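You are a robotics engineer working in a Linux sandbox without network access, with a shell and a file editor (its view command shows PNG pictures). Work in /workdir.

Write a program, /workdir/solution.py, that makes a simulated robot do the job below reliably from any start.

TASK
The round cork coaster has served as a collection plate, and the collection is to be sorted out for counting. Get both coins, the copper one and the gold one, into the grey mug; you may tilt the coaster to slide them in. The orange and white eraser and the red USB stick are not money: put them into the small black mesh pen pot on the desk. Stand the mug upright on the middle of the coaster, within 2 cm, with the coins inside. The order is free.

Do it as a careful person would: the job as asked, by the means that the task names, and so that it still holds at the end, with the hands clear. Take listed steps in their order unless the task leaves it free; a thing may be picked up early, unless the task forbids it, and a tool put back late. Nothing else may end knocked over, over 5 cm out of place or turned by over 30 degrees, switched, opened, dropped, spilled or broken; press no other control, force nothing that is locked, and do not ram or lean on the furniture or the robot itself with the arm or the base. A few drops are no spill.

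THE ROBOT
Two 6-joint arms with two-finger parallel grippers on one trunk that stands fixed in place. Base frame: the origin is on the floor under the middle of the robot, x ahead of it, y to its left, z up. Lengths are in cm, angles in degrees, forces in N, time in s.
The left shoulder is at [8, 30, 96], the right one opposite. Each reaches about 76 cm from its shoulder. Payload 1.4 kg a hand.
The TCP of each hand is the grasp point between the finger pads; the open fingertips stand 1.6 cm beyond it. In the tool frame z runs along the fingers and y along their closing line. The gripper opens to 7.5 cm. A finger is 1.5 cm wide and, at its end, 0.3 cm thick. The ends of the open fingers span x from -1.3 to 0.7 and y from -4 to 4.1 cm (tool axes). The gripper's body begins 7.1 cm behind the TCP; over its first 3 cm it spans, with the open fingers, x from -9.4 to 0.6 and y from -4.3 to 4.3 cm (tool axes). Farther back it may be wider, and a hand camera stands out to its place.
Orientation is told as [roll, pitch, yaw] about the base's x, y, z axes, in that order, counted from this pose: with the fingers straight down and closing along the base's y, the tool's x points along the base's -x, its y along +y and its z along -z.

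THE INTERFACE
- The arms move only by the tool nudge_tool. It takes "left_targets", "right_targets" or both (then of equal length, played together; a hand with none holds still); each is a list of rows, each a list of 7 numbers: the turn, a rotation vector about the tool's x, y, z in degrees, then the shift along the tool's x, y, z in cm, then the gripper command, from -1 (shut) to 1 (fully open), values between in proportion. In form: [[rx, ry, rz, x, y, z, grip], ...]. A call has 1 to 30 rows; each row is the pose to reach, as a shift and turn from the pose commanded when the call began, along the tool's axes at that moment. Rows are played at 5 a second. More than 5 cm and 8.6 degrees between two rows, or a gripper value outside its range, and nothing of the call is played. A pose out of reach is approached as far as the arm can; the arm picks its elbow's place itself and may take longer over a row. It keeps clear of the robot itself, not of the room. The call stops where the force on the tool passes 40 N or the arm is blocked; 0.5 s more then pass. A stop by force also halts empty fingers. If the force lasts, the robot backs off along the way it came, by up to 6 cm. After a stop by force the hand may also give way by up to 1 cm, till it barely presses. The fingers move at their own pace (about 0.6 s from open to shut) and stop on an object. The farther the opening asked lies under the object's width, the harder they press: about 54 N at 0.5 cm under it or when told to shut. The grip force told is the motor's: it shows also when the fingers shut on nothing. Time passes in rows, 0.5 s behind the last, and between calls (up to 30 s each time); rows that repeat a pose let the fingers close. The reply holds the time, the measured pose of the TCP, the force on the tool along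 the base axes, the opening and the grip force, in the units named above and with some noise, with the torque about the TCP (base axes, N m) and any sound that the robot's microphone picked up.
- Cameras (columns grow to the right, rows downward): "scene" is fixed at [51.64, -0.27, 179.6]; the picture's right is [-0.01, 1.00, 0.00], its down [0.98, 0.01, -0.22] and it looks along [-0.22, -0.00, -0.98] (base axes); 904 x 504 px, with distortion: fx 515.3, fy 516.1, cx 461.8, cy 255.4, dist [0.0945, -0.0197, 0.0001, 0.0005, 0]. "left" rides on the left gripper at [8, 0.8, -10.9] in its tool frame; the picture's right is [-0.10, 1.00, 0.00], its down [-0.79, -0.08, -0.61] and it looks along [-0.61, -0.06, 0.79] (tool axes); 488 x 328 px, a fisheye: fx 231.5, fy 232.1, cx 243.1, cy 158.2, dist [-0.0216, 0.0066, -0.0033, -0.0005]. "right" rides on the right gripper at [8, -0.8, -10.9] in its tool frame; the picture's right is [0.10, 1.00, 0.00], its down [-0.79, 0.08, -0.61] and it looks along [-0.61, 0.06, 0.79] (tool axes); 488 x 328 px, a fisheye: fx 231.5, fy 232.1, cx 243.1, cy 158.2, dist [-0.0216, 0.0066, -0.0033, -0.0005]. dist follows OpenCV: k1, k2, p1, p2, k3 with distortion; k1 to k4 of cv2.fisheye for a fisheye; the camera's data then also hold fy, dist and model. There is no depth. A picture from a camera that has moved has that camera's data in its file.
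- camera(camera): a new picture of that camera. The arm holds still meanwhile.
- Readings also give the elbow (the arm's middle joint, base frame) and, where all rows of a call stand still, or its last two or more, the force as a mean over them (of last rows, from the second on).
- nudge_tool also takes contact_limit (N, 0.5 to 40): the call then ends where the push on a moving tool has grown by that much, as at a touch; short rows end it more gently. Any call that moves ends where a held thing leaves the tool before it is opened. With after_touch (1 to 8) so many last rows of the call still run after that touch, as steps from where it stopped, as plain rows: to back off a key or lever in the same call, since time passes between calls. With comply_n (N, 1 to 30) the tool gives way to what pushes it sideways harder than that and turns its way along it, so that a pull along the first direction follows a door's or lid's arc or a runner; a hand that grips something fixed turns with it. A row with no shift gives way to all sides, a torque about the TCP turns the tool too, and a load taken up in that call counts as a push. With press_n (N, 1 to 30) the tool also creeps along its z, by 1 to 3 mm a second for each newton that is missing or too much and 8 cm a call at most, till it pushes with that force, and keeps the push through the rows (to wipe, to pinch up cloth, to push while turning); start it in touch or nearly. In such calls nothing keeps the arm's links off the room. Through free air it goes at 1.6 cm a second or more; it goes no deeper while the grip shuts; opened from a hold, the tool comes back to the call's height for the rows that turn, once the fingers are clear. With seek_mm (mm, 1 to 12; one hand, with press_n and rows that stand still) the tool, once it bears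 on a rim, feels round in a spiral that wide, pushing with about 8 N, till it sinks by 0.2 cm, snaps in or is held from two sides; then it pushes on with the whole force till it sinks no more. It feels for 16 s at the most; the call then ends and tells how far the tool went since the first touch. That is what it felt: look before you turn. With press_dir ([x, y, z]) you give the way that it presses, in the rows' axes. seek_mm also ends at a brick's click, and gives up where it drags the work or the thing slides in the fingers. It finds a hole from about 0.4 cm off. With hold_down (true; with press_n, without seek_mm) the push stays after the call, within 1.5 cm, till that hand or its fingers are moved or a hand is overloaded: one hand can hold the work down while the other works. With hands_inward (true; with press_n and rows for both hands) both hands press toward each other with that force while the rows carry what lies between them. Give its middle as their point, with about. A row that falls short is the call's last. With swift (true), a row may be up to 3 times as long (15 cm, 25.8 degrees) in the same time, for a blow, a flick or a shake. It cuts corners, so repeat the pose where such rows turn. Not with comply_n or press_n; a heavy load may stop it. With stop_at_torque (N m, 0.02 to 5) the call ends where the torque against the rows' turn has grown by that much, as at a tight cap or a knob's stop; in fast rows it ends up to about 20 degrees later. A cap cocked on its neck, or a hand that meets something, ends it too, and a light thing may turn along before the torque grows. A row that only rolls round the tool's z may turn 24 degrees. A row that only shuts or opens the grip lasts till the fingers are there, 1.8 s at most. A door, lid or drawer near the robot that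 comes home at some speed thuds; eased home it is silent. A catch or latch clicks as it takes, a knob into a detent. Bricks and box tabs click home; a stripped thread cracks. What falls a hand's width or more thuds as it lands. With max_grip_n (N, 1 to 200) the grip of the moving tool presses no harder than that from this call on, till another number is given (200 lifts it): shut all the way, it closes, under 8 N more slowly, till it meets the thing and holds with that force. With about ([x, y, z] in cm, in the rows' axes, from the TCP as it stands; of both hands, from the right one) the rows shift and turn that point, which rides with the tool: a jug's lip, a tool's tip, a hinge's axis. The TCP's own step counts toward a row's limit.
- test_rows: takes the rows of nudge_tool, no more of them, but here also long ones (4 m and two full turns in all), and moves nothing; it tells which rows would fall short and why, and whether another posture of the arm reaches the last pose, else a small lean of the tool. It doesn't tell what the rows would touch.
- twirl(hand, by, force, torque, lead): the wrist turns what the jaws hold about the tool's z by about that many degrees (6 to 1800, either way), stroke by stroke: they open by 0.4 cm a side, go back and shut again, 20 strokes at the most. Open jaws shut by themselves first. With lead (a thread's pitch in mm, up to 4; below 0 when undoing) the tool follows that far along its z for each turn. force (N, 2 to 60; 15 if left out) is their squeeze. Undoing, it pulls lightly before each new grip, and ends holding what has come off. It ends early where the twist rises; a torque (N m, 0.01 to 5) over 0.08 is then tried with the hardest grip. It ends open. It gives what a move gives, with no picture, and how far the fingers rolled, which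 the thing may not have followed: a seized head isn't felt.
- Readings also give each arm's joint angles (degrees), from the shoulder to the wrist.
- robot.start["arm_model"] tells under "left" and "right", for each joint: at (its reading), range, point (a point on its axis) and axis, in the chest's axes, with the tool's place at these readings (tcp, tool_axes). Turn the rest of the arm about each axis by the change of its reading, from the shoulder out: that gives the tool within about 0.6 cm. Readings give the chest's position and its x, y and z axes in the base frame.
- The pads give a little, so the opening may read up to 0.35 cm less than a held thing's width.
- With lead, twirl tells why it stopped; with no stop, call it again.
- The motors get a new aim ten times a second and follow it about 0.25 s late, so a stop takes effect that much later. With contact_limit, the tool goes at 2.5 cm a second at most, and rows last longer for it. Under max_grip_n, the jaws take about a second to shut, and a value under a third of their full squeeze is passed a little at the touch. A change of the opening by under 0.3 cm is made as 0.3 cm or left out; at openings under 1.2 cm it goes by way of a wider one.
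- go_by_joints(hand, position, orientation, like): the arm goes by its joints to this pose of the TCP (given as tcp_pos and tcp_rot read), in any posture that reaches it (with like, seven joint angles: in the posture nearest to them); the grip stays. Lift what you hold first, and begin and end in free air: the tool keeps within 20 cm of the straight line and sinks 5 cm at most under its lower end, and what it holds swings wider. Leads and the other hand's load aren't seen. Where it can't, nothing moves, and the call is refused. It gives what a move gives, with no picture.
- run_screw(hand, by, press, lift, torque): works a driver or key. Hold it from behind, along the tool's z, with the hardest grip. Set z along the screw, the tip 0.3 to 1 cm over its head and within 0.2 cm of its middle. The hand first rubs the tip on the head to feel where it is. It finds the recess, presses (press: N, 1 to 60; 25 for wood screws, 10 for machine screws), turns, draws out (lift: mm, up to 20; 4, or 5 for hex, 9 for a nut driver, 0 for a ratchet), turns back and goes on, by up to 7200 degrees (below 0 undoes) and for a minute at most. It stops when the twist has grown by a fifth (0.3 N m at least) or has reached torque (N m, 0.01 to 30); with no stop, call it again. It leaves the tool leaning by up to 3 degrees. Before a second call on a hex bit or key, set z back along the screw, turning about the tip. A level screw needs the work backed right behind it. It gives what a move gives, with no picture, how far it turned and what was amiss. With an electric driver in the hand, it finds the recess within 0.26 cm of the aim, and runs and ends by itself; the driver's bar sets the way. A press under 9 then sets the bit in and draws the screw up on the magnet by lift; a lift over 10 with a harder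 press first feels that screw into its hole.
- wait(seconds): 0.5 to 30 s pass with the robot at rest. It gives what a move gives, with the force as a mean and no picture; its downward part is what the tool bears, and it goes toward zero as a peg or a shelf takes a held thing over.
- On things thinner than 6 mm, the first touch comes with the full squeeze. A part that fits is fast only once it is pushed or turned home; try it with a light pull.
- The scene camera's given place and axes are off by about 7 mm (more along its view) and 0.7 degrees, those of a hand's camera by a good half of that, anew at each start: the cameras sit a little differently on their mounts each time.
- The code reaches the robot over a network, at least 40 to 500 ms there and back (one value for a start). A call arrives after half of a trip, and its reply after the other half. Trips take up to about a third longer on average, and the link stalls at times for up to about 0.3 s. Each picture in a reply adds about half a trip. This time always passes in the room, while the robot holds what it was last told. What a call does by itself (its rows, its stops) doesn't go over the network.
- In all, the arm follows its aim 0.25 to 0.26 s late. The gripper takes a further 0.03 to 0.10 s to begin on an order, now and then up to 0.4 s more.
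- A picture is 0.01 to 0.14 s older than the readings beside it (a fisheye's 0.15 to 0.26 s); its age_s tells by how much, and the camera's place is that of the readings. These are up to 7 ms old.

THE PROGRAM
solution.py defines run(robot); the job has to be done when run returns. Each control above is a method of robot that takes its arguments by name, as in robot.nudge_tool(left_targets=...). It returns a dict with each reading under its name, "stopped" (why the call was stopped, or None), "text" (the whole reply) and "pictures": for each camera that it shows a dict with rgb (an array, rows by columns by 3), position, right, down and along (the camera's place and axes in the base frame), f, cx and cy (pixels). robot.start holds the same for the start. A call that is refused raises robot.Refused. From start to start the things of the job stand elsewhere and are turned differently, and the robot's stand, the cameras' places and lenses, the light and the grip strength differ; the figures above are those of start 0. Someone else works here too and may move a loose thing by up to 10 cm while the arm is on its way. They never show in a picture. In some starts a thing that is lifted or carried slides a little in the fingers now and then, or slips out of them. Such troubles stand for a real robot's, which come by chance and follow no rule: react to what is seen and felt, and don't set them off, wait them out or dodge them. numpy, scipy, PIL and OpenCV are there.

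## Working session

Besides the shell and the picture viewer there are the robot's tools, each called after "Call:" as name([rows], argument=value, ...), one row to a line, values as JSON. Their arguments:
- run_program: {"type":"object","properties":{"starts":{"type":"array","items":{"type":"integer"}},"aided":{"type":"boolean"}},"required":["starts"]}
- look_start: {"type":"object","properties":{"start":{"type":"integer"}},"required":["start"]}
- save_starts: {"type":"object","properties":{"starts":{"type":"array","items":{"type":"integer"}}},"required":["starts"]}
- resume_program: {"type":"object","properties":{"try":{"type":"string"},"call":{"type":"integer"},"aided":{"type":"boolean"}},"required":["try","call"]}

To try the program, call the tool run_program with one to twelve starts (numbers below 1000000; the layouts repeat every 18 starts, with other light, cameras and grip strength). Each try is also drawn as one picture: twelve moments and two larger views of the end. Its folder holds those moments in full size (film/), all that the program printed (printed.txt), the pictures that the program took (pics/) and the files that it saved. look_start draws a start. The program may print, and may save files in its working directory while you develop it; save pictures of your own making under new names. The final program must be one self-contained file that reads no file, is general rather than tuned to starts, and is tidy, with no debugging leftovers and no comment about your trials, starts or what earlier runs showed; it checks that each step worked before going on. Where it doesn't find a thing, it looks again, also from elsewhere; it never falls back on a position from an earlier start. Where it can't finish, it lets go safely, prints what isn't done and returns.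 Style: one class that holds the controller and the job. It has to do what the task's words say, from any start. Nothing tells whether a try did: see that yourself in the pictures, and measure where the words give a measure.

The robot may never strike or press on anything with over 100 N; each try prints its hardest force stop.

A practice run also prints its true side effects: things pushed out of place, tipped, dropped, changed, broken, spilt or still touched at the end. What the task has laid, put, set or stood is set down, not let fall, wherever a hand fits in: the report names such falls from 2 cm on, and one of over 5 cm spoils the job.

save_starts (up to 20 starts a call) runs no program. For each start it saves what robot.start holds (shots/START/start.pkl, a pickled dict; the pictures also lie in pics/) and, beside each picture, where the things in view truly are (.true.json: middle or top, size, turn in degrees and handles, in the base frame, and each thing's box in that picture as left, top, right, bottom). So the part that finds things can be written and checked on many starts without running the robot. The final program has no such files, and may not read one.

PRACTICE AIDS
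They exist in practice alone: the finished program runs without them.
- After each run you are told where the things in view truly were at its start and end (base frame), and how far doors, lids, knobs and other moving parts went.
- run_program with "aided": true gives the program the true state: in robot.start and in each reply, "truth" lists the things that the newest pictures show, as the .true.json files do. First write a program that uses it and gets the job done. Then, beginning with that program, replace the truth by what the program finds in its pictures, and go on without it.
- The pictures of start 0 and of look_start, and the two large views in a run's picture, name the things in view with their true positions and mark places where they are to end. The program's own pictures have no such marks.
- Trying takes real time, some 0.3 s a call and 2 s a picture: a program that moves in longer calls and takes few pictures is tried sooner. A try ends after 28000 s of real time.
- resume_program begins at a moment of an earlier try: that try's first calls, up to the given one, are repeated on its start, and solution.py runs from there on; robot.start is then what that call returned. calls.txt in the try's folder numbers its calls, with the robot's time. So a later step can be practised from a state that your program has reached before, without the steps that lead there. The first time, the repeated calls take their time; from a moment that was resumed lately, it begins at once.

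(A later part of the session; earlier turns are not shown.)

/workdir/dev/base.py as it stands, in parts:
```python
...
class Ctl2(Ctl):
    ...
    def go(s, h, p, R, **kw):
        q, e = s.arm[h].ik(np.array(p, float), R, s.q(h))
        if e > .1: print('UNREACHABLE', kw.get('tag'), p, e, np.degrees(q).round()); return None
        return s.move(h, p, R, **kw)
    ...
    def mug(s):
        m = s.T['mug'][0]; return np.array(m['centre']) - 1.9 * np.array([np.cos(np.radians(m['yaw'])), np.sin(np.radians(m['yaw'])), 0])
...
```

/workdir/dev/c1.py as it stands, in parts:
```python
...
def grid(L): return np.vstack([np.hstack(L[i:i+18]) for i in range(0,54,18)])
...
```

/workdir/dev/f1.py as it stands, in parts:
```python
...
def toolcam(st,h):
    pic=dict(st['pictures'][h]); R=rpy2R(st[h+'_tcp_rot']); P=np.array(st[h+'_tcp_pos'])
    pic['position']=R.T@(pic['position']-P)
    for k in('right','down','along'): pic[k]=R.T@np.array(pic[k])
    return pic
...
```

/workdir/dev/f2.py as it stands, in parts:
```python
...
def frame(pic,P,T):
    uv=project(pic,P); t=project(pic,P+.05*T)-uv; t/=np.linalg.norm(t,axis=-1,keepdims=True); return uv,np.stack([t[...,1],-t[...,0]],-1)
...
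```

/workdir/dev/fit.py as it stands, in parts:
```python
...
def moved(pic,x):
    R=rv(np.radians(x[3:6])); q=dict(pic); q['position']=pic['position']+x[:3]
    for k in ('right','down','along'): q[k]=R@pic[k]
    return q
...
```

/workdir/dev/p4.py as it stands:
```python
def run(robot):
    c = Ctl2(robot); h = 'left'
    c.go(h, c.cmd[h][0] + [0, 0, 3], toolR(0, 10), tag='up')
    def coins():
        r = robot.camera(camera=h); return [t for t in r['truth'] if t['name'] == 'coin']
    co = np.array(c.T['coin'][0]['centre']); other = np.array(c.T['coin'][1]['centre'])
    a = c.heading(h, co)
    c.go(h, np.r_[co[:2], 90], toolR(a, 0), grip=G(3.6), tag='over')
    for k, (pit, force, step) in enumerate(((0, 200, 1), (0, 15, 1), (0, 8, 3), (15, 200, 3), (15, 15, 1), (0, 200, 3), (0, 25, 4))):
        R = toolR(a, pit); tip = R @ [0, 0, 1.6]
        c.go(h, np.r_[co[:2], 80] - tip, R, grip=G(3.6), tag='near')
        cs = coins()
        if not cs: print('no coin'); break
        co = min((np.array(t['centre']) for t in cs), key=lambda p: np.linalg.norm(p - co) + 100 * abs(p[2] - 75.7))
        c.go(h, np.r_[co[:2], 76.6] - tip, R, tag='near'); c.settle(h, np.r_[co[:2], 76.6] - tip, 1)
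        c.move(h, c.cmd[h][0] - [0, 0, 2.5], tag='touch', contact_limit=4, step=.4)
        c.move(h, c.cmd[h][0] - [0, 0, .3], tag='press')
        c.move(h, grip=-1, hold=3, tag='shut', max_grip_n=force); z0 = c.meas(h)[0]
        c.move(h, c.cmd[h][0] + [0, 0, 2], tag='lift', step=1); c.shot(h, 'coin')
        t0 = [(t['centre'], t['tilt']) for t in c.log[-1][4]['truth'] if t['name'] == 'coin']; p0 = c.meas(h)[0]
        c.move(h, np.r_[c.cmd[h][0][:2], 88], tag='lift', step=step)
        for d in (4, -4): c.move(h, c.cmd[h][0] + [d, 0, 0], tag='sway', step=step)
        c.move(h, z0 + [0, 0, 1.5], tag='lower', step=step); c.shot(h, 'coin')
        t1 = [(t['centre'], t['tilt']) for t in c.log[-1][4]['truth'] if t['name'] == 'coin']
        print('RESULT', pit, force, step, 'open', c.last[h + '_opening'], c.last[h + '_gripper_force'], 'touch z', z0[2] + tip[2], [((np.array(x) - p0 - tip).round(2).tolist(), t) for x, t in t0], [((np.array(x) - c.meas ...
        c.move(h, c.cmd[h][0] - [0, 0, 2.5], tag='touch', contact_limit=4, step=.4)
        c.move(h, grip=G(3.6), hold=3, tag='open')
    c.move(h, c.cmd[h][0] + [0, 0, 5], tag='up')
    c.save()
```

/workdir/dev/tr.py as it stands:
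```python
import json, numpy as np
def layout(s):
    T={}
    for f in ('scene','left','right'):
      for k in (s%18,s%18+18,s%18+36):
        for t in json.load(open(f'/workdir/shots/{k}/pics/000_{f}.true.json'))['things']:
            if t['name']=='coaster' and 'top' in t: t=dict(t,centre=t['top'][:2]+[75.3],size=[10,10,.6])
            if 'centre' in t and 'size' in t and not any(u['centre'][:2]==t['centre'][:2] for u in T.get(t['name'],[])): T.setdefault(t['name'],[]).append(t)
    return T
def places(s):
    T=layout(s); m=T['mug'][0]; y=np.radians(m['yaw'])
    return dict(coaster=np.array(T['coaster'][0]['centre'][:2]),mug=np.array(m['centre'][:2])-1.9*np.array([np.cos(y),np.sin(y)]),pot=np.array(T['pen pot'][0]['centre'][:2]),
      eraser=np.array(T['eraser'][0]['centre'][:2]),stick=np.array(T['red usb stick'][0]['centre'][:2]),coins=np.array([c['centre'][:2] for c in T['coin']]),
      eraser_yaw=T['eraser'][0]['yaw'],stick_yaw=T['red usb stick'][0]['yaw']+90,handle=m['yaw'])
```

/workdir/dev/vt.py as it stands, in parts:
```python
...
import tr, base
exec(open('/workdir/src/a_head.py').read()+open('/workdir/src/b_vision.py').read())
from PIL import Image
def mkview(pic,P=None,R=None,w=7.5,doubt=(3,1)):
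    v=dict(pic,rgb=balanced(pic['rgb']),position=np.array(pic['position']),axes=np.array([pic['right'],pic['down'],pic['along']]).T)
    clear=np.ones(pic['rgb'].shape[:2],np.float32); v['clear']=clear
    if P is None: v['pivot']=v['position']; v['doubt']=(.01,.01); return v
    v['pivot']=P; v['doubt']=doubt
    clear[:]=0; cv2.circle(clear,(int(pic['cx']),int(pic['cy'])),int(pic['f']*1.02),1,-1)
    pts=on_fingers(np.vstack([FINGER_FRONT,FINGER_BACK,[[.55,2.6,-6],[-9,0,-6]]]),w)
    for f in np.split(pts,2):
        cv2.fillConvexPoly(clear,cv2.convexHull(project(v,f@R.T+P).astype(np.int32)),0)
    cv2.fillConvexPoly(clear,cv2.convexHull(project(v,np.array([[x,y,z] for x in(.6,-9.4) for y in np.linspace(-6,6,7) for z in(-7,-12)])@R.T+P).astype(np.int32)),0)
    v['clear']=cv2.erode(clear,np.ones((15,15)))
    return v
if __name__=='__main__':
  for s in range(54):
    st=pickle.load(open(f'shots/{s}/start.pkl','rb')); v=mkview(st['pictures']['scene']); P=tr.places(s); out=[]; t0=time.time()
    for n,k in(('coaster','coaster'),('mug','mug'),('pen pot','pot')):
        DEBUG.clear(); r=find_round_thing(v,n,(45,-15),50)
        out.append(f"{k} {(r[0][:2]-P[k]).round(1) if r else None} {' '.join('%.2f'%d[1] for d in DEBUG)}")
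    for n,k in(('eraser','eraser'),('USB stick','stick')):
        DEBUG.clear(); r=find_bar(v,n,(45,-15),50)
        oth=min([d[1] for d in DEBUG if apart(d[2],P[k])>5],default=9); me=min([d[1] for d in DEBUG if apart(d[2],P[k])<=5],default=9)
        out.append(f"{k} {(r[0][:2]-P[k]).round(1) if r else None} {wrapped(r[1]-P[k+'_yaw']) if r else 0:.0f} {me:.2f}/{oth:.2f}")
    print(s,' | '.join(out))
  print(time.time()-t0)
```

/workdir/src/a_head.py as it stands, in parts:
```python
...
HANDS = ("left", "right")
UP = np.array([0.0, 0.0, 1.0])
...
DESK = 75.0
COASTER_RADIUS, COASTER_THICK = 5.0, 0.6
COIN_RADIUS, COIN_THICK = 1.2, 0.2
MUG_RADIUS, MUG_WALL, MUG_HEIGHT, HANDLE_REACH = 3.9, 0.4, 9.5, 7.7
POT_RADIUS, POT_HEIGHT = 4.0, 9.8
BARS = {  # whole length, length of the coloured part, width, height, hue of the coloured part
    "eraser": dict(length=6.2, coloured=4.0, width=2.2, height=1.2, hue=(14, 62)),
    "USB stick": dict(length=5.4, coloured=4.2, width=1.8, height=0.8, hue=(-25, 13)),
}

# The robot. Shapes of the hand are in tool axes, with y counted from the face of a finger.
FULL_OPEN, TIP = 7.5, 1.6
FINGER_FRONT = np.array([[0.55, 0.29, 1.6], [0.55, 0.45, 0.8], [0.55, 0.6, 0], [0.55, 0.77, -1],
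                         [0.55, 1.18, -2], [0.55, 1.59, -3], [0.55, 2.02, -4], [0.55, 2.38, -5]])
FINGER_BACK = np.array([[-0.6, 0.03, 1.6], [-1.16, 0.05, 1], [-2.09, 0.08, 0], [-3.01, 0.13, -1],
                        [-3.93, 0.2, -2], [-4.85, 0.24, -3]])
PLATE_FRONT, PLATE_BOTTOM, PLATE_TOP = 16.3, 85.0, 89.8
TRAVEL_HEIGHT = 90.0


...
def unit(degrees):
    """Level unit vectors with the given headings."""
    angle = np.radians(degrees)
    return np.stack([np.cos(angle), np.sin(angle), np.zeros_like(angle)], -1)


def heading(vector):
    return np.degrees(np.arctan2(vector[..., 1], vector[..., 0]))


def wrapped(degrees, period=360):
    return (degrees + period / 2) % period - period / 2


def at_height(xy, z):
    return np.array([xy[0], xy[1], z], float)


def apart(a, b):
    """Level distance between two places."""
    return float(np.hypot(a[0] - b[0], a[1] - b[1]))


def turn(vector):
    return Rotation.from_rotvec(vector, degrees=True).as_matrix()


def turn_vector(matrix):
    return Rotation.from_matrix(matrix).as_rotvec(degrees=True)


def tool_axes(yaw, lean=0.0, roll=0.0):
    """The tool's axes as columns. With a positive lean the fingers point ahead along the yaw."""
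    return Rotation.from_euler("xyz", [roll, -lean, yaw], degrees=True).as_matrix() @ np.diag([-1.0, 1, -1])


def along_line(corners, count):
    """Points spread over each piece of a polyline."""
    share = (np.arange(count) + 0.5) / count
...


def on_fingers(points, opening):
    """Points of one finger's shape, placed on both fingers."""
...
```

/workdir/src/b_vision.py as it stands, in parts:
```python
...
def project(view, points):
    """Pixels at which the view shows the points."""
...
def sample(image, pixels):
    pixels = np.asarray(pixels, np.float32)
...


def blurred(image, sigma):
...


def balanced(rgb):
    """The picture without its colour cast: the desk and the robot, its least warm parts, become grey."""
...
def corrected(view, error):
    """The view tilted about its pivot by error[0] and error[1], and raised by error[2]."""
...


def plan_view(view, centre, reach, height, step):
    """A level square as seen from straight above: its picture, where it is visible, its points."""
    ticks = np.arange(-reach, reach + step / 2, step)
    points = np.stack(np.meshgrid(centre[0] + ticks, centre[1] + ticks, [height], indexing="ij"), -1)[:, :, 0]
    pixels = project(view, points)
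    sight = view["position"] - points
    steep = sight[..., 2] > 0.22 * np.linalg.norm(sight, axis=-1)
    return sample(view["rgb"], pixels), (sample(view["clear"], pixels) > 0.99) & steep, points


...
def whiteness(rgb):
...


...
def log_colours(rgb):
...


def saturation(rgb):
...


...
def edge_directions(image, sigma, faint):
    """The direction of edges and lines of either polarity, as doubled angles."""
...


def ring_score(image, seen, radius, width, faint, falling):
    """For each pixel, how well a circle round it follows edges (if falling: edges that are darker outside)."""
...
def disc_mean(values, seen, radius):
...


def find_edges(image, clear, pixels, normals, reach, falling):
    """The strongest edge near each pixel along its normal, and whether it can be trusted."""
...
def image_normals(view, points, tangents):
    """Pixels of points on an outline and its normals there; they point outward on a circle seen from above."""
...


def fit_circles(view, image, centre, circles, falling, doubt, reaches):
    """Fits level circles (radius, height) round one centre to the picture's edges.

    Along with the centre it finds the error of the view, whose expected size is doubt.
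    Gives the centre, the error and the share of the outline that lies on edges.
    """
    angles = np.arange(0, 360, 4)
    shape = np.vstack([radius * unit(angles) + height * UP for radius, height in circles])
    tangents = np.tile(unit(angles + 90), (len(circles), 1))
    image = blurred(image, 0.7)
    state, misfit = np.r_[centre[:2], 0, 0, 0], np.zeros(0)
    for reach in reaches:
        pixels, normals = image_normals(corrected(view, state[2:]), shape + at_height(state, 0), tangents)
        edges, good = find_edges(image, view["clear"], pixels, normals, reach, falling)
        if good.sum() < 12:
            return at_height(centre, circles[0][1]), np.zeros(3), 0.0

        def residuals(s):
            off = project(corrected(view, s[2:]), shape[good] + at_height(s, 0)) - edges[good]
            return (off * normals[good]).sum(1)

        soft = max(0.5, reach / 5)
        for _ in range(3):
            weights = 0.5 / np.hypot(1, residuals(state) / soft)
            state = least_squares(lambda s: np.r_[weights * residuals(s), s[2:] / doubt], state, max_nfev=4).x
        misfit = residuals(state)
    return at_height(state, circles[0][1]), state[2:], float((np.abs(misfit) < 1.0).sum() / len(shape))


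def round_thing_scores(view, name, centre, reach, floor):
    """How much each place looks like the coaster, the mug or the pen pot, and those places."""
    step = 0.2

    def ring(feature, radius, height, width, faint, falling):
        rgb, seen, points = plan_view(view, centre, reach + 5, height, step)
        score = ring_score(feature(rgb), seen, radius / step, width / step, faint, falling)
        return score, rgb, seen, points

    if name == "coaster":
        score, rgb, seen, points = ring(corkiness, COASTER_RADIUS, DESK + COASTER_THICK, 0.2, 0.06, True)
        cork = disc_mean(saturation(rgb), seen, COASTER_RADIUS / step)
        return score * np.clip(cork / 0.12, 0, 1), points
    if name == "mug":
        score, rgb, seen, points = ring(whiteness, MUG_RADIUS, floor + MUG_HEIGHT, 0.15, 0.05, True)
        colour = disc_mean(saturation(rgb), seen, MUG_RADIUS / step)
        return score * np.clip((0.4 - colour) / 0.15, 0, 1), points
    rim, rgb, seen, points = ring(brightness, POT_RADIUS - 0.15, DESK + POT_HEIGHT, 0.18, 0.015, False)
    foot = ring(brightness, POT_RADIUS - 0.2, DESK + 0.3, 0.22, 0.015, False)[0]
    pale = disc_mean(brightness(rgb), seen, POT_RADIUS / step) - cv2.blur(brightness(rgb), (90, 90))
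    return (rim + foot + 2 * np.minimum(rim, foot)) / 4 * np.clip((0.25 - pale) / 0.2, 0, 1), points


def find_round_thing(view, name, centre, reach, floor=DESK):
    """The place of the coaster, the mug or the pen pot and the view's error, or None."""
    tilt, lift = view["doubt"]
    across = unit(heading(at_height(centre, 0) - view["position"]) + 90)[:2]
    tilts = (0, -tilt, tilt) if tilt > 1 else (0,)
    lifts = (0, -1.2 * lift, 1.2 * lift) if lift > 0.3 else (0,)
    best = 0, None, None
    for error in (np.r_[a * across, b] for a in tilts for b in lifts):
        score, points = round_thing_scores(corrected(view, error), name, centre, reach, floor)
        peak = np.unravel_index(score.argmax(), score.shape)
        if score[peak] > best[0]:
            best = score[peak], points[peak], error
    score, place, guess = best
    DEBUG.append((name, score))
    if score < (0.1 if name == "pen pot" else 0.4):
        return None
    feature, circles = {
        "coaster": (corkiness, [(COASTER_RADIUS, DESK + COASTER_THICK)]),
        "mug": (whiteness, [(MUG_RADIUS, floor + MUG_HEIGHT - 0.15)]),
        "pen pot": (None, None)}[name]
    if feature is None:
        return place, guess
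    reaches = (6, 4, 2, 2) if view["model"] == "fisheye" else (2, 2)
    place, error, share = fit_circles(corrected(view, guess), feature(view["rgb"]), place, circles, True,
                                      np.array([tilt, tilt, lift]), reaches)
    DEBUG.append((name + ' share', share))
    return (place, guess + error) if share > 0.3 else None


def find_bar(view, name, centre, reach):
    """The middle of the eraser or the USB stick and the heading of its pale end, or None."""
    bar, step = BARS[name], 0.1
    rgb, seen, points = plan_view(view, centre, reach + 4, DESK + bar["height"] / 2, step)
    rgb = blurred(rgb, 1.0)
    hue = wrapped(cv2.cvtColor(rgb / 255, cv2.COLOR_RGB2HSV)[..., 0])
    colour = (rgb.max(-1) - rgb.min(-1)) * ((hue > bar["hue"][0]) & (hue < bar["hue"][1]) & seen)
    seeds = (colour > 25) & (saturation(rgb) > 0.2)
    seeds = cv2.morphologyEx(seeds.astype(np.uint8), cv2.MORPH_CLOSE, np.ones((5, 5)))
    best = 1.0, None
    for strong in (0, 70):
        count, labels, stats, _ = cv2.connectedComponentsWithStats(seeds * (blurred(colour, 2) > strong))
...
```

```bash
cd /workdir && python3 - <<'E'
s=open('src/b_vision.py').read()
a=s.index('def find_round_thing')
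s=s[:a]+'''def find_round_thing(view, name, centre, reach, floor=DESK):
    """The middle of the top of the coaster, the mug or the pen pot and the view's error, or None."""
    tilt, lift = view["doubt"]
    across = unit(heading(at_height(centre, 0) - view["position"]) + 90)[:2]
    tilts = (0, -tilt, tilt) if tilt > 2 else (0,)
    lifts = (0, -lift, lift) if lift else (0,)
    best = 0, None, None
    for error in (np.r_[a * across, b] for a in tilts for b in lifts):
        score, points = round_thing_scores(corrected(view, error), name, centre, reach, floor)
        peak = np.unravel_index(score.argmax(), score.shape)
        if score[peak] > best[0]:
            best = score[peak], points[peak], error
    score, place, guess = best
    feature, circles, needed = {
        "coaster": (corkiness, [(COASTER_RADIUS, DESK + COASTER_THICK)], 0.55),
        "mug": (whiteness, [(MUG_RADIUS, floor + MUG_HEIGHT - 0.15)], 0.68),
        "pen pot": (brightness, [(POT_RADIUS - 0.15, DESK + POT_HEIGHT), (POT_RADIUS - 0.2, DESK + 0.3)], 0.4)}[name]
    DEBUG.append((name, round(float(score), 2)))
    if score < needed:
        return None
    if not lift:
        return place, guess
    reaches = (4, 3) if name == "pen pot" else (7, 5, 3, 2)
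    place, error, share = fit_circles(view, feature(view["rgb"]), np.r_[place[:2], guess], circles,
                                      name != "pen pot", reaches)
    DEBUG.append(('share', round(share, 2), error.round(1).tolist()))
    return (place, error) if share > (0.15 if name == "pen pot" else 0.35) else None


def find_bar(view, name, centre, reach):
    """The middle of the eraser or the USB stick and the heading of its pale end, or None."""
    bar, step = BARS[name], 0.1
    rgb, seen, points = plan_view(view, centre, reach + 4, DESK + bar["height"] / 2, step)
    colour = colour_of(blurred(rgb, 1.0), name) * seen
    best = 1.0, None
    for level in (14, 30, 60, 100):
        seeds = cv2.morphologyEx((colour > level).astype(np.uint8), cv2.MORPH_CLOSE, np.ones((5, 5)))
        _, labels, stats, _ = cv2.connectedComponentsWithStats(seeds)
        area = stats[:, cv2.CC_STAT_AREA] * step ** 2
        for label in np.flatnonzero((area > 4) & (area < 30)):
            blob = labels == label
            strength = np.percentile(colour[blob], 75)
            if strength < max(22, 1.3 * level):
                continue
            blob &= colour > 0.45 * strength
            doubt, pose = match_bar(view, bar, points[blob], step)
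            DEBUG.append((name, round(doubt, 2), pose[0][:2].round(1).tolist()))
            if doubt < best[0]:
                best = doubt, pose
    return best[1]


def colour_of(rgb, name):
    """How strongly each pixel has the colour of the eraser's sleeve or of the USB stick's body."""
    hue = wrapped(cv2.cvtColor(rgb / 255, cv2.COLOR_RGB2HSV)[..., 0])
    low, high = BARS[name]["hue"]
    return np.ptp(rgb, axis=-1) * ((hue > low) & (hue < high))


def match_bar(view, bar, points, step):
    """Fits a bar's coloured part to a blob. Gives a doubt (under 1 for a match), the bar's middle and heading."""
    sight = points.mean(0) - view["position"]
    smear = sight * [1, 1, 0] / -sight[2] * bar["height"]
    ways, yaws = unit(np.arange(0, 360, 7.5)), np.arange(0.0, 180, 1.0)
    extent = (points @ ways.T).max(0) + step / 2
    middle = 2 * extent @ ways / len(ways) + points[0, 2] * UP
    model = (bar["coloured"] * np.abs(unit(yaws) @ ways.T) + bar["width"] * np.abs(unit(yaws + 90) @ ways.T)
             + np.abs(ways @ smear)) / 2
    misfit = extent - ways @ middle - model
    best = misfit.std(1).argmin()
    pale = bar["length"] - bar["coloured"]

    def whiteness_at(yaw):
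        spots = [middle + (bar["length"] / 2 + a) * unit(yaw) + b * unit(yaw + 90)
                 for a in (-0.2, 0.2) for b in (-0.3, 0.3)]
        return whiteness(sample(view["rgb"], project(view, np.array([spots])))).mean()

    ends = [whiteness_at(yaws[best] + flip) for flip in (0, 180)]
    yaw = yaws[best] + 180 * np.argmax(ends)
    plain_ends = max(0.0, 1 - abs(ends[0] - ends[1]) / 0.3)
    doubt = np.hypot(misfit[best].std() / 0.25, misfit[best].mean() / 0.5) + 0.4 * plain_ends
    DEBUG2.append((misfit[best].std(), misfit[best].mean(), abs(ends[0] - ends[1]), middle))
    return doubt, (middle + pale / 2 * unit(yaw), yaw)


def coin_scores(view, centre, reach, floor):
    """How much each place looks like a coin, and those places."""
    step = 0.07 if view["model"] == "fisheye" else 0.15
    rgb, seen, points = plan_view(view, centre, reach + 1.5, floor + COIN_THICK / 2, step)
    return ring_score(log_colours(rgb), seen, COIN_RADIUS / step, 0.09 / step + 0.2, 0.025, False), points


def peaks(score, points, least, spacing):
    """The places of the highest scores, best first and at least spacing apart."""
    score, found = score.copy(), []
    while score.max() > least:
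        found.append(points[np.unravel_index(score.argmax(), score.shape)])
        DEBUG.append(('peak', round(float(score.max()), 2), found[-1][:2].round(1).tolist()))
        score[np.linalg.norm(points - found[-1], axis=-1) < spacing] = 0
    return found


def handle_scores(view, rim):
    """For every tenth degree round the mug, how much a handle seems to stand out there."""
    ways = unit(np.arange(0, 360, 10))[:, None, None]
    across = np.cross(UP, ways)
    arc = np.array([[4.7, -1.5], [5.3, -1.4], [5.9, -1.5], [6.5, -1.8], [7.0, -2.4]])[None, :, None]
    points = rim + arc[..., :1] * ways + arc[..., 1:] * UP + np.array([-1.1, 0, 1.1])[:, None] * across
    pixels = project(view, points).reshape(36, -1, 2)
    values = sample(blurred(whiteness(view["rgb"]), 0.8), pixels).reshape(36, -1, 3)
    clear = sample(view["clear"], pixels).reshape(36, -1, 3).min(-1)
    return (np.clip(values[..., 1] - values[..., ::2].max(-1), -0.1, 0.4) * clear).mean(1)


def mount_shift(view, opening):
    """How far a hand's camera sits from its told place, from the outline of the fingers. All in tool axes."""
    lines = [on_fingers(line, opening).reshape(2, -1, 3)[side] for line in (FINGER_FRONT, FINGER_BACK) for side in (0, 1)]
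    points = np.vstack([along_line(line, 3) for line in lines])
    tangents = np.vstack([np.repeat(np.diff(line, axis=0), 3, axis=0) for line in lines])
    image = log_colours(view["rgb"])
    ticks = np.arange(-1.2, 1.21, 0.15)
    shifts = np.stack(np.meshgrid(ticks, ticks, ticks), -1).reshape(-1, 3)
    pixels = project(view, points - shifts[:, None])
    down, right = image_normals(view, points, tangents)[1].T[::-1]
    first, second = (sample(blurred(field, 1.2), pixels) for field in edge_directions(image, 0.9, 0.02))
    score = (first * (down ** 2 - right ** 2) + second * 2 * down * right).mean(1) - 0.02 * (shifts ** 2).sum(1)
    shift = shifts[score.argmax()]
    for reach in (4, 2):
        pixels, normals = image_normals(view, points - shift, tangents)
        edges, good = find_edges(blurred(image, 0.9), np.ones_like(view["clear"]), pixels, normals, reach, False)
        shift = least_squares(lambda s: np.r_[((project(view, points - s) - edges) * normals).sum(1)[good], s],
                              shift, loss="cauchy", f_scale=0.7).x
    return shift, score.max()


def hide(view, points):
    """Marks the outline of a convex body as blocked in the view."""
    ahead = points[(points - view["position"]) @ view["axes"][:, 2] > 1]
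    if len(ahead) > 2:
        cv2.fillConvexPoly(view["clear"], cv2.convexHull(project(view, ahead).astype(np.int32)), 0)


def cylinder(top, radius, height):
    ring = top + radius * unit(np.arange(0, 360, 15))
    return np.vstack([ring, ring - height / 2 * UP, ring - height * UP])


def box(xs, ys, zs):
    return np.stack(np.meshgrid(xs, ys, zs), -1).reshape(-1, 3).astype(float)

DEBUG = []; DEBUG2 = []
'''
s=s.replace('''def fit_circles(view, image, centre, circles, falling, doubt, reaches):
    """Fits level circles (radius, height) round one centre to the picture's edges.

    Along with the centre it finds the error of the view, whose expected size is doubt.
    Gives the centre, the error and the share of the outline that lies on edges.
    """''','''def fit_circles(view, image, state, circles, falling, reaches):
    """Fits level circles (radius, height) round one centre to the picture's edges.

    The state is that centre and the error of the view. Gives the middle of the first circle,
    the error and the share of the outline that lies on edges.
    """''')
s=s.replace('''    image = blurred(image, 0.7)
    state, misfit = np.r_[centre[:2], 0, 0, 0], np.zeros(0)
''','''    image, doubt, misfit = blurred(image, 0.7), np.array(view["doubt"])[[0, 0, 1]], np.zeros(0)
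''').replace('''            return at_height(centre, circles[0][1]), np.zeros(3), 0.0
''','''            break
''').replace("weights = 0.5 / np.hypot","weights = 0.4 / np.hypot")
open('src/b_vision.py','w').write(s)
s=open('dev/vt.py').read()
s=s.replace("v['doubt']=(.01,.01)","v['doubt']=(0,0)")
a=s.index("if __name__")
s=s[:a]+'''if __name__=='__main__':
  E={'eraser':[],'stick':[]}
  for s in range(54):
    st=pickle.load(open(f'shots/{s}/start.pkl','rb')); v=mkview(st['pictures']['scene']); P=tr.places(s); out=[]; t0=time.time()
    c=find_round_thing(v,'coaster',P['coaster'],5)[0]; off=c[:2]-P['coaster']
    m=find_round_thing(v,'mug',P['mug'],5)[0]; h=handle_scores(v,m); k=h.argmax(); oth=h[np.abs(wrapped(np.arange(0,360,10)-P['handle']))>30].max()
    out.append(f"handle {wrapped(k*10-P['handle']):.0f} {h[k]:.2f}/{oth:.2f}")
    for n,k in(('eraser','eraser'),('USB stick','stick')):
        DEBUG.clear(); DEBUG2.clear(); r=find_bar(v,n,(45,-15),50)
        oth=min([(d[1],d[2]) for d in DEBUG if apart(d[2],P[k])>5],default=(9,0)); me=min([d[1] for d in DEBUG if apart(d[2],P[k])<=5],default=9)
        E[k]+=[d[:3] for d in DEBUG2 if apart(d[3],P[k])<5][-1:]
        out.append(f"{k} {(r[0][:2]-P[k]-off).round(1) if r else None} {me:.2f}/{oth[0]:.2f} {oth[1] if oth[0]<1.1 else ''}")
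    for hd in ('left','right'):
        from f1 import toolcam
        p=toolcam(st,hd); w=mkview(p); x,sc=mount_shift(w,7.5); out.append(f"{x.round(1)} {sc:.2f}")
    if s<16 or s in(27,32,33,35,36,45): print(s,' | '.join(out))
  for k in E: print(k,np.percentile(E[k],[0,10,50,90,100],axis=0).round(2).T)
'''
open('dev/vt.py','w').write(s)
E
python3 dev/vt.py
```

```text
0 handle -5 0.22/0.02 | eraser [-0.3 -0.2] 0.32/1.16  | stick [0.1 0.4] 0.30/9.00  | [-0.1 -0.3 -0.1] 0.59 | [-0.7 -0.2  0.1] 0.61
1 handle -5 0.21/0.02 | eraser [0.3 0.2] 0.36/1.50  | stick [0.8 0.5] 0.24/1.32  | [-0.1  0.2 -0.3] 0.66 | [-0.7  0.4  0.8] 0.68
2 handle 0 0.36/0.01 | eraser [ 0.3 -0. ] 0.65/1.59  | stick [0.6 0.1] 0.27/1.37  | [-0.3 -0.2  0.1] 0.53 | [ 1.2 -0.3 -1. ] 0.41
3 handle 5 0.11/0.03 | eraser [-0.1  0. ] 0.47/1.35  | stick [0.1 0.4] 0.22/9.00  | [-0.4  0.3 -0.2] 0.57 | [ 0.   0.4 -0.2] 0.64
4 handle -5 0.18/0.03 | eraser [0.5 0. ] 0.71/1.54  | stick [0.5 0.6] 0.33/1.45  | [ 0.2  0.4 -0.2] 0.66 | [-0.3 -0.1  0.4] 0.67
5 handle 5 0.28/0.03 | eraser [-0.4  0.3] 0.53/3.76  | stick [0.1 1.2] 0.38/1.44  | [ 0.5  0.4 -0.2] 0.53 | [ 0. -0. -0.] 0.70
6 handle -5 0.17/0.04 | eraser [-0.1 -0.5] 0.35/1.39  | stick [-0.1  0. ] 0.25/9.00  | [0.1 0.2 0.2] 0.63 | [-0.1 -0.  -0.1] 0.68
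7 handle 5 0.08/0.04 | eraser [0.  0.3] 0.50/1.31  | stick [0.4 0.7] 0.28/1.54  | [-0.2  0.1  0.4] 0.55 | [ 0.2 -0.1 -0. ] 0.67
8 handle -5 0.34/0.06 | eraser [ 0.2 -0.6] 0.42/1.57  | stick [0.3 0.1] 0.42/1.42  | [-0.2  0.1 -0.1] 0.58 | [ 0.2 -0.  -0.4] 0.76
9 handle 0 0.15/0.03 | eraser [-0.7 -0.3] 0.74/0.91 [47.2, -24.9] | stick [-0.2 -0. ] 0.66/9.00  | [-0.1  0.1 -0.1] 0.65 | [-0.2  0.1 -0.2] 0.40
10 handle -5 0.32/0.04 | eraser [ 0.4 -0.6] 0.46/1.38  | stick [ 0.2 -0.1] 0.23/9.00  | [ 0.1 -0.3  0. ] 0.57 | [-0.5  0.3  0.8] 0.56
11 handle 5 0.12/0.04 | eraser [0.1 0.1] 0.68/1.51  | stick [0.3 0.5] 0.29/1.50  | [ 0.7  0.5 -0.3] 0.61 | [ 0.1 -0.1  0. ] 0.67
12 handle -5 0.23/0.01 | eraser [-0.2  0.1] 0.26/1.25  | stick [0.1 0.6] 0.22/9.00  | [ 0.1 -0.2  0.5] 0.58 | [ 0.   0.2 -0.1] 0.74
13 handle -5 0.27/0.02 | eraser [ 0.3 -0.3] 0.38/1.50  | stick [0.5 0.1] 0.24/9.00  | [ 0.2  0.  -0.2] 0.66 | [ 0.3 -0.3 -0.2] 0.62
14 handle 5 0.05/0.03 | eraser [ 0.2 -0.4] 0.33/1.39  | stick [ 0.3 -0.1] 0.29/1.44  | [0.1 0.1 0.2] 0.58 | [-0.2  0.4 -0.2] 0.66
15 handle -5 0.14/0.03 | eraser [-0.1 -0.4] 0.48/1.51  | stick [0.  0.3] 0.26/9.00  | [ 0.6  0.3 -0.4] 0.57 | [-0.   0.   0.1] 0.61Traceback (most recent call last):
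  File "/workdir/dev/vt.py", line 22, in <module>
    m=find_round_thing(v,'mug',P['mug'],5)[0]; h=handle_scores(v,m); k=h.argmax(); oth=h[np.abs(wrapped(np.arange(0,360,10)-P['handle']))>30].max()
      ~~~~~~~~~~~~~~~~~~~~~~~~~~~~~~~~~~~~^^^
TypeError: 'NoneType' object is not subscriptable
```

```bash
cd /workdir && cat > src/c_arm.py <<'E'

# ------------------------------------------------------------------ the arms

def arm_of(start, hand):
    """The arm's model in the base frame, with the joint ranges that the plans keep to."""
    model = {key: np.array(value, float) for key, value in start["arm_model"][hand].items()}
    used = np.linalg.norm(model["axis"], axis=1) > 0.5
    chest, origin = np.array(start["chest axes"]).T, np.array(start["chest position"])
    axes = model["axis"][used] @ chest.T
    limits = model["range"][used] + [4, -4]
    limits[1, 0], limits[2, 0], limits[3, 1] = -12, 20, 68  # elbow not far back, arm not straight, wrist not folded
    return dict(used=used, at=np.radians(model["at"][used]), limits=np.radians(limits),
                points=model["point"][used] @ chest.T + origin, axes=axes / np.linalg.norm(axes, axis=1)[:, None],
                tcp=chest @ model["tcp"] + origin, tool=Rotation.from_matrix(chest @ model["tool_axes"].T).as_matrix())


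def forward(arm, joints):
    """For rows of joint angles: the TCP, the tool's axes, and a point and the axis of each joint."""
    rotation, shift = np.tile(np.eye(3), (len(joints), 1, 1)), np.zeros((len(joints), 3))
    points, axes = [], []
    for point, axis, angle in zip(arm["points"], arm["axes"], (joints - arm["at"]).T):
        points.append(rotation @ point + shift)
        axes.append(rotation @ axis)
        rotation = rotation @ Rotation.from_rotvec(np.outer(angle, axis)).as_matrix()
        shift = points[-1] - rotation @ point
    return rotation @ arm["tcp"] + shift, rotation @ arm["tool"], np.stack(points, 1), np.stack(axes, 1)


def inverse(arm, positions, tools):
    """Joint angles for rows of tool poses, and which of the poses they reach."""
    joints = np.tile(arm["at"], (len(positions), 1))
    joints[:, 0] = np.radians(heading(positions - arm["points"][0])) * arm["axes"][0, 2]
    for _ in range(25):
        tcp, tool, points, axes = forward(arm, joints)
        miss = np.hstack([positions - tcp, 20 * Rotation.from_matrix(tools @ tool.swapaxes(1, 2)).as_rotvec()])
        if np.abs(miss).max() < 0.02:
            break
        jacobian = np.concatenate([np.cross(axes, tcp[:, None] - points), 20 * axes], 2)
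        step = np.linalg.solve(jacobian @ jacobian.swapaxes(1, 2) + np.eye(6), jacobian @ miss[..., None])[..., 0]
        step *= 0.5 / np.maximum(np.abs(step).max(1, keepdims=True), 0.5)
        joints = np.clip(joints + step, *arm["limits"].T)
    return joints, np.abs(miss).max(1) < 0.1


def finger_shape(opening):
    """Points along the edges of both fingers."""
    front = np.vstack([FINGER_FRONT, [0.55, 2.6, -7.1]])
    back = np.vstack([FINGER_BACK, [-9.4, 0.3, -7.1]])
    edges = [np.vstack([line[:1], along_line(line, 2), line[-1:]]) for line in (front, front * [1, 0, 1], back)]
    return on_fingers(np.vstack(edges), opening)


def hand_shape(hand, opening):
    """Balls that stand for the fingers, the gripper's body and the camera: middles and radii."""
    fingers = finger_shape(opening)
    body = box(np.linspace(-9.4, 0.6, 5), np.linspace(-4.3, 4.3, 4), [-7.1, -10])
    side = 0.8 if hand == "left" else -0.8
    balls = np.array([[8, side, -10.9, 1.9], [5, side, -11.5, 1.2], [2, side, -12, 1.2],
                      [-4.4, 0, -13, 2.9], [-4.4, 0, -17, 2.9]])
    return np.vstack([fingers, body, balls[:, :3]]), np.r_[np.zeros(len(fingers) + len(body)), balls[:, 3]]


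def handle_points(rim, way):
    return rim + np.outer([4.9, 6.0, 6.9, 6.9], unit(way)) - np.outer([2.2, 2.2, 3.2, 5.0], UP)


def distance_to_tube(points, top, radius, wall):
    offset = points - top
    sideways = np.abs(np.hypot(offset[..., 0], offset[..., 1]) - radius + wall / 2) - wall / 2
    return np.hypot(np.maximum(sideways, 0), np.maximum(offset[..., 2], 0))


def choices(*values):
    """All combinations of the values, as one array for each."""
    return [grid.ravel() for grid in np.meshgrid(*[np.asarray(v, float) for v in values], indexing="ij")]


def resting_positions(place, floor, tools, aim, opening):
    """TCP positions that put the tool's point aim over the place, with the fingertips on the floor."""
    tips = on_fingers(np.array([FINGER_FRONT[0], FINGER_BACK[0]]), opening)
    positions = place - tools @ aim
    positions[:, 2] = floor - (tools[:, 2] @ tips.T).min(1)
    return positions


def in_rows(start, path, pace):
    """The path of poses from the start, cut into steps that make a row each."""
    rows = []
    for position, tool in path:
        shift, twist = position - start[0], turn_vector(tool @ start[1].T)
        count = max(1, int(np.ceil(max(np.linalg.norm(shift) / pace, np.linalg.norm(twist) / 5.5))))
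        rows += [(start[0] + shift * k / count, turn(twist * k / count) @ start[1]) for k in range(1, count + 1)]
        start = position, tool
    return rows


def angle_between(tool, other):
    return np.linalg.norm(turn_vector(tool @ other.T), axis=-1)

E
cat > src/d_job.py <<'E'

class Sorter:
    """Drives the arms and does the job.

    Places are kept in the scene camera's frame. Each hand has a shift and a tilt that lead
    from its readings to that frame. A step that goes wrong raises RuntimeError and is tried again.
    """

    def __init__(self, robot):
        self.robot, self.reading = robot, robot.start
        self.arms = {hand: arm_of(robot.start, hand) for hand in HANDS}
        self.home = {hand: self.read_pose(hand) for hand in HANDS}
        self.opening = dict.fromkeys(HANDS, FULL_OPEN)
        self.shift = {hand: np.zeros(3) for hand in HANDS}
        self.tilt = {hand: np.eye(3) for hand in HANDS}
        self.mounts = {hand: [] for hand in HANDS}
        self.levelled = set()
        self.places, self.yaws = {}, {}
        self.coins, self.coins_in_mug = [], 0
        self.held = self.first_view = self.last_tool = self.slipped_at = None
        self.failed_tools = []

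    # -------------------------------------------------------------- moving

    def read_pose(self, hand):
        roll, pitch, yaw = self.reading[f"{hand}_tcp_rot"]
        return np.array(self.reading[f"{hand}_tcp_pos"], float), tool_axes(yaw, -pitch, roll)

    def pose(self, hand):
        position, tool = self.read_pose(hand)
        return position + self.shift[hand], self.tilt[hand] @ tool

    def solve(self, hand, positions, tools):
        return inverse(self.arms[hand], positions - self.shift[hand], self.tilt[hand].T @ tools)

    def send(self, hand, rows, **options):
        """Plays rows of a turn and a shift. False if they were cut short by a touch or a slip."""
        grip = 2 * self.opening[hand] / FULL_OPEN - 1
        targets = [[float(value) for value in (*row, grip)] for row in rows]
        try:
            self.reading = self.robot.nudge_tool(**{f"{hand}_targets": targets}, **options)
        except self.robot.Refused as refusal:
            raise RuntimeError(f"a move was refused: {refusal}") from refusal
        stopped = self.reading["stopped"]
        if self.held and self.held["hand"] == hand:
            if stopped:
                self.reading = self.robot.wait(seconds=1.0)
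            if self.reading[f"{hand}_opening"] < 0.4 * self.held["width"]:
                name, self.held, self.slipped_at = self.held["name"], None, self.pose(hand)[0]
                raise RuntimeError(f"the {name} slipped out of the fingers")
        if stopped and "left the tool" not in stopped and "contact_limit" not in options:
            raise RuntimeError(f"the {hand} hand was {stopped}")
        return not stopped

    def play(self, hand, path, pace=3.0, **options):
        poses = in_rows(self.pose(hand), path, pace)
        for first in range(0, len(poses), 26):
            position, tool = self.pose(hand)
            rows = [np.r_[turn_vector(tool.T @ t), tool.T @ (p - position)] for p, t in poses[first:first + 26]]
            if not self.send(hand, rows, **options):
                return False
        return True

    def move(self, hand, position, tool, within=0.3, pace=2.0):
        """Goes straight to a pose, and makes up for what the soft joints leave of the way."""
        for attempt in range(5):
            now, now_tool = self.pose(hand)
            miss, twist = np.linalg.norm(position - now), angle_between(tool, now_tool)
            if miss < within and twist < 1 + 2 * within:
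                return
            if attempt < 4:
                self.play(hand, [(position, tool)], pace)
        if miss > 1.3 or twist > 5:
            raise RuntimeError(f"the {hand} hand stays {miss:.1f} cm and {twist:.0f} degrees off its aim")

    def rise(self, hand, by):
        position, tool = self.pose(hand)
        self.move(hand, position + by * UP, tool, within=1.0, pace=1.2)

    def column(self, hand, position, tool):
        """Poses from this one straight up to the travel height, leaning outward where the arm needs it."""
        if position[2] > TRAVEL_HEIGHT - 0.7:
            return [(position, tool)]
        heights = np.linspace(position[2], TRAVEL_HEIGHT, int((TRAVEL_HEIGHT - position[2]) / 2) + 2)[1:]
        sideways = unit(heading(position - self.arms[hand]["points"][0]) - 90)
        tools = turn(np.outer(np.arange(0, 46, 3), sideways)) @ tool
        positions = np.array([at_height(position, z) for z in heights for _ in tools])
        reached = self.solve(hand, positions, np.tile(tools, (len(heights), 1, 1)))[1].reshape(len(heights), -1)
        return [(position, tool)] + [(at_height(position, z), tools[row.argmax()]) for z, row in zip(heights, reached)]

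    def travel(self, hand, position, tool, within=0.3):
        """Goes to a pose over the tops of the things on the desk."""
        for _ in range(3):
            now, now_tool = self.pose(hand)
            if apart(now, position) < 2.5 and angle_between(tool, now_tool) < 20:
                return self.move(hand, position, tool, within)
            ascent, descent = self.column(hand, now, now_tool), self.column(hand, position, tool)[::-1]
            ends = self.solve(hand, *map(np.array, zip(ascent[-1], descent[0])))[0]
            steps = int(np.degrees(np.abs(ends[1] - ends[0]).max()) / 4.5) + 2
            positions, tools = forward(self.arms[hand], np.linspace(*ends, steps)[1:-1])[:2]
            across = [(at_height(p, max(p[2], TRAVEL_HEIGHT - 0.5)), self.tilt[hand] @ t)
                      for p, t in zip(positions + self.shift[hand], tools)]
            self.play(hand, ascent[1:] + across + descent)
        raise RuntimeError(f"the {hand} hand doesn't get to where it should")

    def lower(self, hand, position, tool):
        """Goes down gently. False if something holds the hand up on the way."""
        for _ in range(5):
            before = self.pose(hand)[0][2]
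            free = self.play(hand, [(position, tool)], 1.0, contact_limit=8)
            height = self.pose(hand)[0][2]
            if height < position[2] + 0.5:
                return True
            if not free and before - height < 0.15:
                break
        return False

    def press_down(self, hand, rows=10, slide=np.zeros(3), force=3, **options):
        """Goes down to a touch and bears on it lightly, for a number of rows that may also slide along."""
        tool = self.pose(hand)[1]
        steps = [np.r_[0, 0, 0, tool.T @ slide * (k + 1) / rows] for k in range(rows)]
        self.send(hand, steps, press_n=force, press_dir=(-tool.T @ UP).tolist(), **options)

    def set_fingers(self, hand, opening, **options):
        self.opening[hand] = min(opening, FULL_OPEN)
        self.send(hand, [np.zeros(6)] * 2, **options)

    def grasp(self, hand, name, widths, force, shape, pressing=False):
        """Shuts the fingers and checks that they hold a thing of the right width. Its shape is in the base frame."""
        before = self.opening[hand]
        if pressing:
            self.opening[hand] = 0.0
            self.press_down(hand, rows=6, max_grip_n=force)
        self.set_fingers(hand, 0.0, max_grip_n=force)
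        width = self.reading[f"{hand}_opening"]
        if not widths[0] < width < widths[1]:
            self.set_fingers(hand, before)
            raise RuntimeError(f"the fingers missed the {name}: they shut to {width:.1f} cm")
        position, tool = self.pose(hand)
        self.held = dict(hand=hand, name=name, width=width, pose=(position, tool), shape=(shape - position) @ tool)

    def release(self, hand, gap):
        width, self.held = self.held["width"], None
        self.set_fingers(hand, width + gap)
        if self.reading[f"{hand}_opening"] < min(width + gap / 2, FULL_OPEN - 0.2):
            self.set_fingers(hand, width + gap)

    def park(self, hand):
        position, tool = self.home[hand]
        if np.linalg.norm(self.read_pose(hand)[0] - position) > 2.5:
            self.travel(hand, position + self.shift[hand], self.tilt[hand] @ tool, within=1.0)

    # -------------------------------------------------------------- planning

    def room(self, hand, positions, tools, opening, target, load):
        """For each pose, how much room the hand and its load have beyond a safety margin."""
        shape, radii = hand_shape(hand, opening)
        shape, radii = np.vstack([shape, load]), np.r_[radii, np.zeros(len(load))]
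        points = positions[:, None] + shape @ tools.swapaxes(1, 2)
        read = (positions - self.shift[hand])[:, None] + shape @ (self.tilt[hand].T @ tools).swapaxes(1, 2)
        plate = np.maximum(read[..., [0, 2]] - [PLATE_FRONT, PLATE_TOP], 0)
        gaps = [np.linalg.norm(plate, axis=-1) - 0.4, np.where(radii > 0, points[..., 2] - DESK - 2.2, 99)]
        for name, radius, wall in (("mug", MUG_RADIUS, MUG_WALL), ("pen pot", POT_RADIUS, 0.3)):
            if name in self.places and target != f"carried {name}":
                margin = 0.5 if name == target else 1.2
                gaps.append(distance_to_tube(points, self.places[name], radius, wall) - margin)
                if name == "mug" and name in self.yaws:
                    gaps += [np.linalg.norm(points - point, axis=-1) - 1.0 - margin
                             for point in handle_points(self.places[name], self.yaws[name])]
        return (np.min(gaps, axis=0) - radii).min(1)

    def pose_costs(self, hand, positions, tools, opening, target=None, load=np.zeros((0, 3))):
        """How awkward each pose is: infinite if out of reach or in something's way."""
        joints, reached = self.solve(hand, positions, tools)
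        low, high = self.arms[hand]["limits"].T
        strain = np.clip(1 - np.degrees(np.minimum(joints - low, high - joints)) / 14, 0, 1)
        room = self.room(hand, positions, tools, opening, target, load)
        cost = (strain ** 2).sum(1) + np.clip(1 - room / 2, 0, 1) ** 2
        return np.where(reached & (room > 0), cost, np.inf)

    def best_of(self, hand, costs, tools, **plan):
        """The cheapest option. It favours the hand's present heading and shuns grips that have failed."""
        costs = costs + 0.003 * np.abs(wrapped(heading(tools[:, :, 1]) - heading(self.pose(hand)[1][:, 1])))
        for tool in self.failed_tools:
            costs = costs + 0.5 * (angle_between(tools, tool) < 20)
        best = costs.argmin()
        return dict({key: values[best] for key, values in plan.items()}, hand=hand, cost=costs[best], tool=tools[best])

    def outward(self, hand, place):
        return heading(place - self.arms[hand]["points"][0])

    def plan_look(self, hand, name):
        """A pose right above a thing."""
        place = self.places[name]
        yaws, leans = choices(self.outward(hand, place) + np.arange(-60, 61, 20), np.arange(0, 46, 5))
        tools, positions = tool_axes(yaws, leans), np.tile(at_height(place, TRAVEL_HEIGHT), (len(yaws), 1))
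        costs = leans / 40 + self.pose_costs(hand, positions, tools, FULL_OPEN)
        return self.best_of(hand, costs, tools, position=positions)

    def plan_pinch(self, hand, coin):
        """How to pinch a coin by its edge, with both fingertips on the surface that it lies on."""
        floor, coaster = self.floor_under(coin), self.places["coaster"]
        yaws, leans = choices(self.outward(hand, coin) + np.arange(-105, 106, 7.5), [0, 8, 16, 24, 32])
        tools, aims = tool_axes(yaws, leans), np.c_[np.minimum(leans / 40, 0.4), 0 * leans, TIP + 0 * leans]
        positions = resting_positions(coin, floor, tools, aims, COIN_OPENING)
        costs = leans / 6 + sum(self.pose_costs(hand, positions + z * UP, tools, COIN_OPENING) for z in (0, 3))
        for side in (-90, 90):
            tips = coin + (COIN_OPENING / 2 + 0.15) * unit(yaws + side)
            inside = COASTER_RADIUS - np.linalg.norm((tips - coaster)[:, :2], axis=1)
            costs += 2 * np.clip(1 - (inside if floor > DESK else -inside), 0, 2)
            for other in self.coins:
                if apart(other, coin) > 1:
                    costs += 2 * np.clip(COIN_RADIUS + 1.3 - np.linalg.norm((tips - other)[:, :2], axis=1), 0, 2)
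        count = len(yaws)
        return self.best_of(hand, costs, tools, position=positions, aim=aims, floor=[floor] * count,
                            opening=[COIN_OPENING] * count)

    def plan_bar_grip(self, hand, name):
        """How to take the eraser or the USB stick: by its sides if the arm allows, else by its ends."""
        bar, place = BARS[name], self.places[name]
        plans = []
        for quarter, width, skews, extra in ((0, bar["width"], [-14, -7, 0, 7, 14], 0), (90, bar["length"], [0], 1.2)):
            flips, skews, leans, rolls = choices([0, 180], skews, np.arange(4, 41, 4), [-12, -6, 0, 6, 12])
            tools, aims = tool_axes(self.yaws[name] + quarter + flips + skews, leans, rolls), np.tile([0, 0, 1.15], (len(flips), 1))
            opening = min(width + 1.7, FULL_OPEN)
            positions = resting_positions(place, DESK, tools, aims, opening)
            costs = extra + (skews / 16) ** 2 + (rolls * opening / 50) ** 2 + ((leans - 12) / 35) ** 2
            costs += sum(self.pose_costs(hand, positions + z * UP, tools, opening) for z in (0, 3)) / 2
            count = len(flips)
            plans.append(self.best_of(hand, costs, tools, position=positions, aim=aims, floor=[DESK] * count,
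                                      opening=[opening] * count, width=[width] * count))
        return min(plans, key=lambda plan: plan["cost"])

    def plan_drop(self, hand, name, load, opening):
        """How to hold a load over the middle of the mug or the pen pot, as deep inside as it fits."""
        rim = self.places[name]
        yaws, leans, depths = choices(self.outward(hand, rim) + np.arange(-60, 61, 15), np.arange(5, 51, 5),
                                      [-0.8, 1.0, 1.6, 2.2, 2.8])
        tools = tool_axes(yaws, leans)
        positions = rim - tools @ load.mean(0)
        positions[:, 2] = rim[2] - depths - (tools[:, 2] @ np.vstack([load, finger_shape(opening)]).T).min(1)
        costs = ((leans - 20) / 30) ** 2 - 0.6 * depths + self.pose_costs(hand, positions, tools, opening, name, load)
        return self.best_of(hand, costs, tools, position=positions)

    def plan_mug_move(self, hand, goal):
        """How to take the mug by its wall and carry it upright till its rim's middle is at the goal."""
        rim = self.places["mug"]
        yaws, sides, leans, swings = choices(self.outward(hand, rim) + np.arange(-90, 91, 15), [-90, 90],
                                             np.arange(0, 46, 7.5), [-50, -25, 0, 25, 50])
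        tools, spokes = tool_axes(yaws, leans), (MUG_RADIUS - MUG_WALL / 2) * unit(yaws + sides)
        offsets = spokes - tools @ [0, 0, TIP] - RIM_GRIP_DEPTH * UP
        costs = ((leans - 18) / 30) ** 2 + (swings / 70) ** 2
        costs += 3 * np.clip(1 - np.abs(wrapped(yaws + sides - self.yaws["mug"])) / 80, 0, 1)
        costs += self.pose_costs(hand, rim + offsets, tools, RIM_OPENING, "mug")
        for share, lift in ((0, MUG_LIFT), (0.5, MUG_LIFT), (1, MUG_LIFT), (1, 0)):
            swing, middle = turn(np.outer(share * swings, UP)), rim + share * (goal - rim) + lift * UP
            positions = middle + (swing @ offsets[..., None])[..., 0]
            costs += self.pose_costs(hand, positions, swing @ tools, RIM_OPENING, "carried mug") / 2
        return self.best_of(hand, costs, tools, position=rim + offsets, swing=swings)

    def best_hand(self, cost, job):
        costs = {hand: cost(hand) for hand in HANDS}
        hand = min(costs, key=costs.get)
        if np.isinf(costs[hand]):
            raise RuntimeError(f"neither arm can {job}")
        return hand

    # -------------------------------------------------------------- seeing

    def view(self, camera):
        """A new picture, with the camera's corrected place and a mask of what the robot itself hides."""
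        if camera in HANDS:
            self.reading = self.robot.wait(seconds=0.5)
        picture = self.robot.camera(camera=camera)["pictures"][camera]
        view = dict(picture, rgb=balanced(picture["rgb"]), camera=camera, position=np.array(picture["position"]),
                    axes=np.column_stack([picture[key] for key in ("right", "down", "along")]),
                    clear=np.ones(picture["rgb"].shape[:2], np.float32))
        return self.hand_view(camera, view) if camera in HANDS else self.scene_view(view)

    def scene_view(self, view):
        hide(view, box([-8, PLATE_FRONT], [-42, 0, 42], [PLATE_BOTTOM, PLATE_TOP]))
        for hand, arm in self.arms.items():
            joints = np.radians(np.array(self.reading[f"{hand}_joint angles"])[None, arm["used"]])
            points = forward(arm, joints)[2][0]
            for link in zip(points[:-1], points[1:]):
                hide(view, np.vstack([cylinder(end, 5.0, 0) for end in link]))
            position, tool = self.read_pose(hand)
            hide(view, position + hand_shape(hand, self.reading[f"{hand}_opening"])[0] @ tool.T)
        return dict(view, pivot=view["position"], doubt=(0, 0), clear=cv2.erode(view["clear"], np.ones((9, 9))))

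    def hand_view(self, hand, view):
        position, tool = self.read_pose(hand)
        opening = self.reading[f"{hand}_opening"]
        view.update(position=tool.T @ (view["position"] - position), axes=tool.T @ view["axes"])
        if opening > FULL_OPEN - 0.1 and len(self.mounts[hand]) < 3:
            self.mounts[hand].append(mount_shift(view, opening))
        if self.mounts[hand]:
            view["position"] = view["position"] + max(self.mounts[hand], key=lambda found: found[1])[0]
        view["clear"][:] = 0
        cv2.circle(view["clear"], (int(view["cx"]), int(view["cy"])), int(view["f"]), 1, -1)
        for finger in np.split(finger_shape(opening), 2):
            hide(view, finger)
        hide(view, box([-9.4, 0.6], np.linspace(-6, 6, 7), [-7.1, -12]))
        view["past load"] = view["clear"].copy()
        if self.held and self.held["hand"] == hand:
            hide(view, self.held["shape"])
        view["clear"] = cv2.erode(view["clear"], np.ones((5, 5)))
        return dict(posed(view, *self.pose(hand)), unposed=view, doubt=(2, 0.6) if hand in self.levelled else (4, 1.2))

    def floor_under(self, place):
        on_coaster = "coaster" in self.places and apart(place, self.places["coaster"]) < COASTER_RADIUS - 0.4
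        return DESK + COASTER_THICK * on_coaster

    def spot(self, view, name, reach=None):
        """Looks for a thing in a view and notes its place. A round thing also shows how the hand truly stands."""
        camera = view["camera"]
        centre, usual = (WORK_MIDDLE, WORK_REACH) if camera == "scene" else (self.pose(camera)[0], 14)
        if name in BARS:
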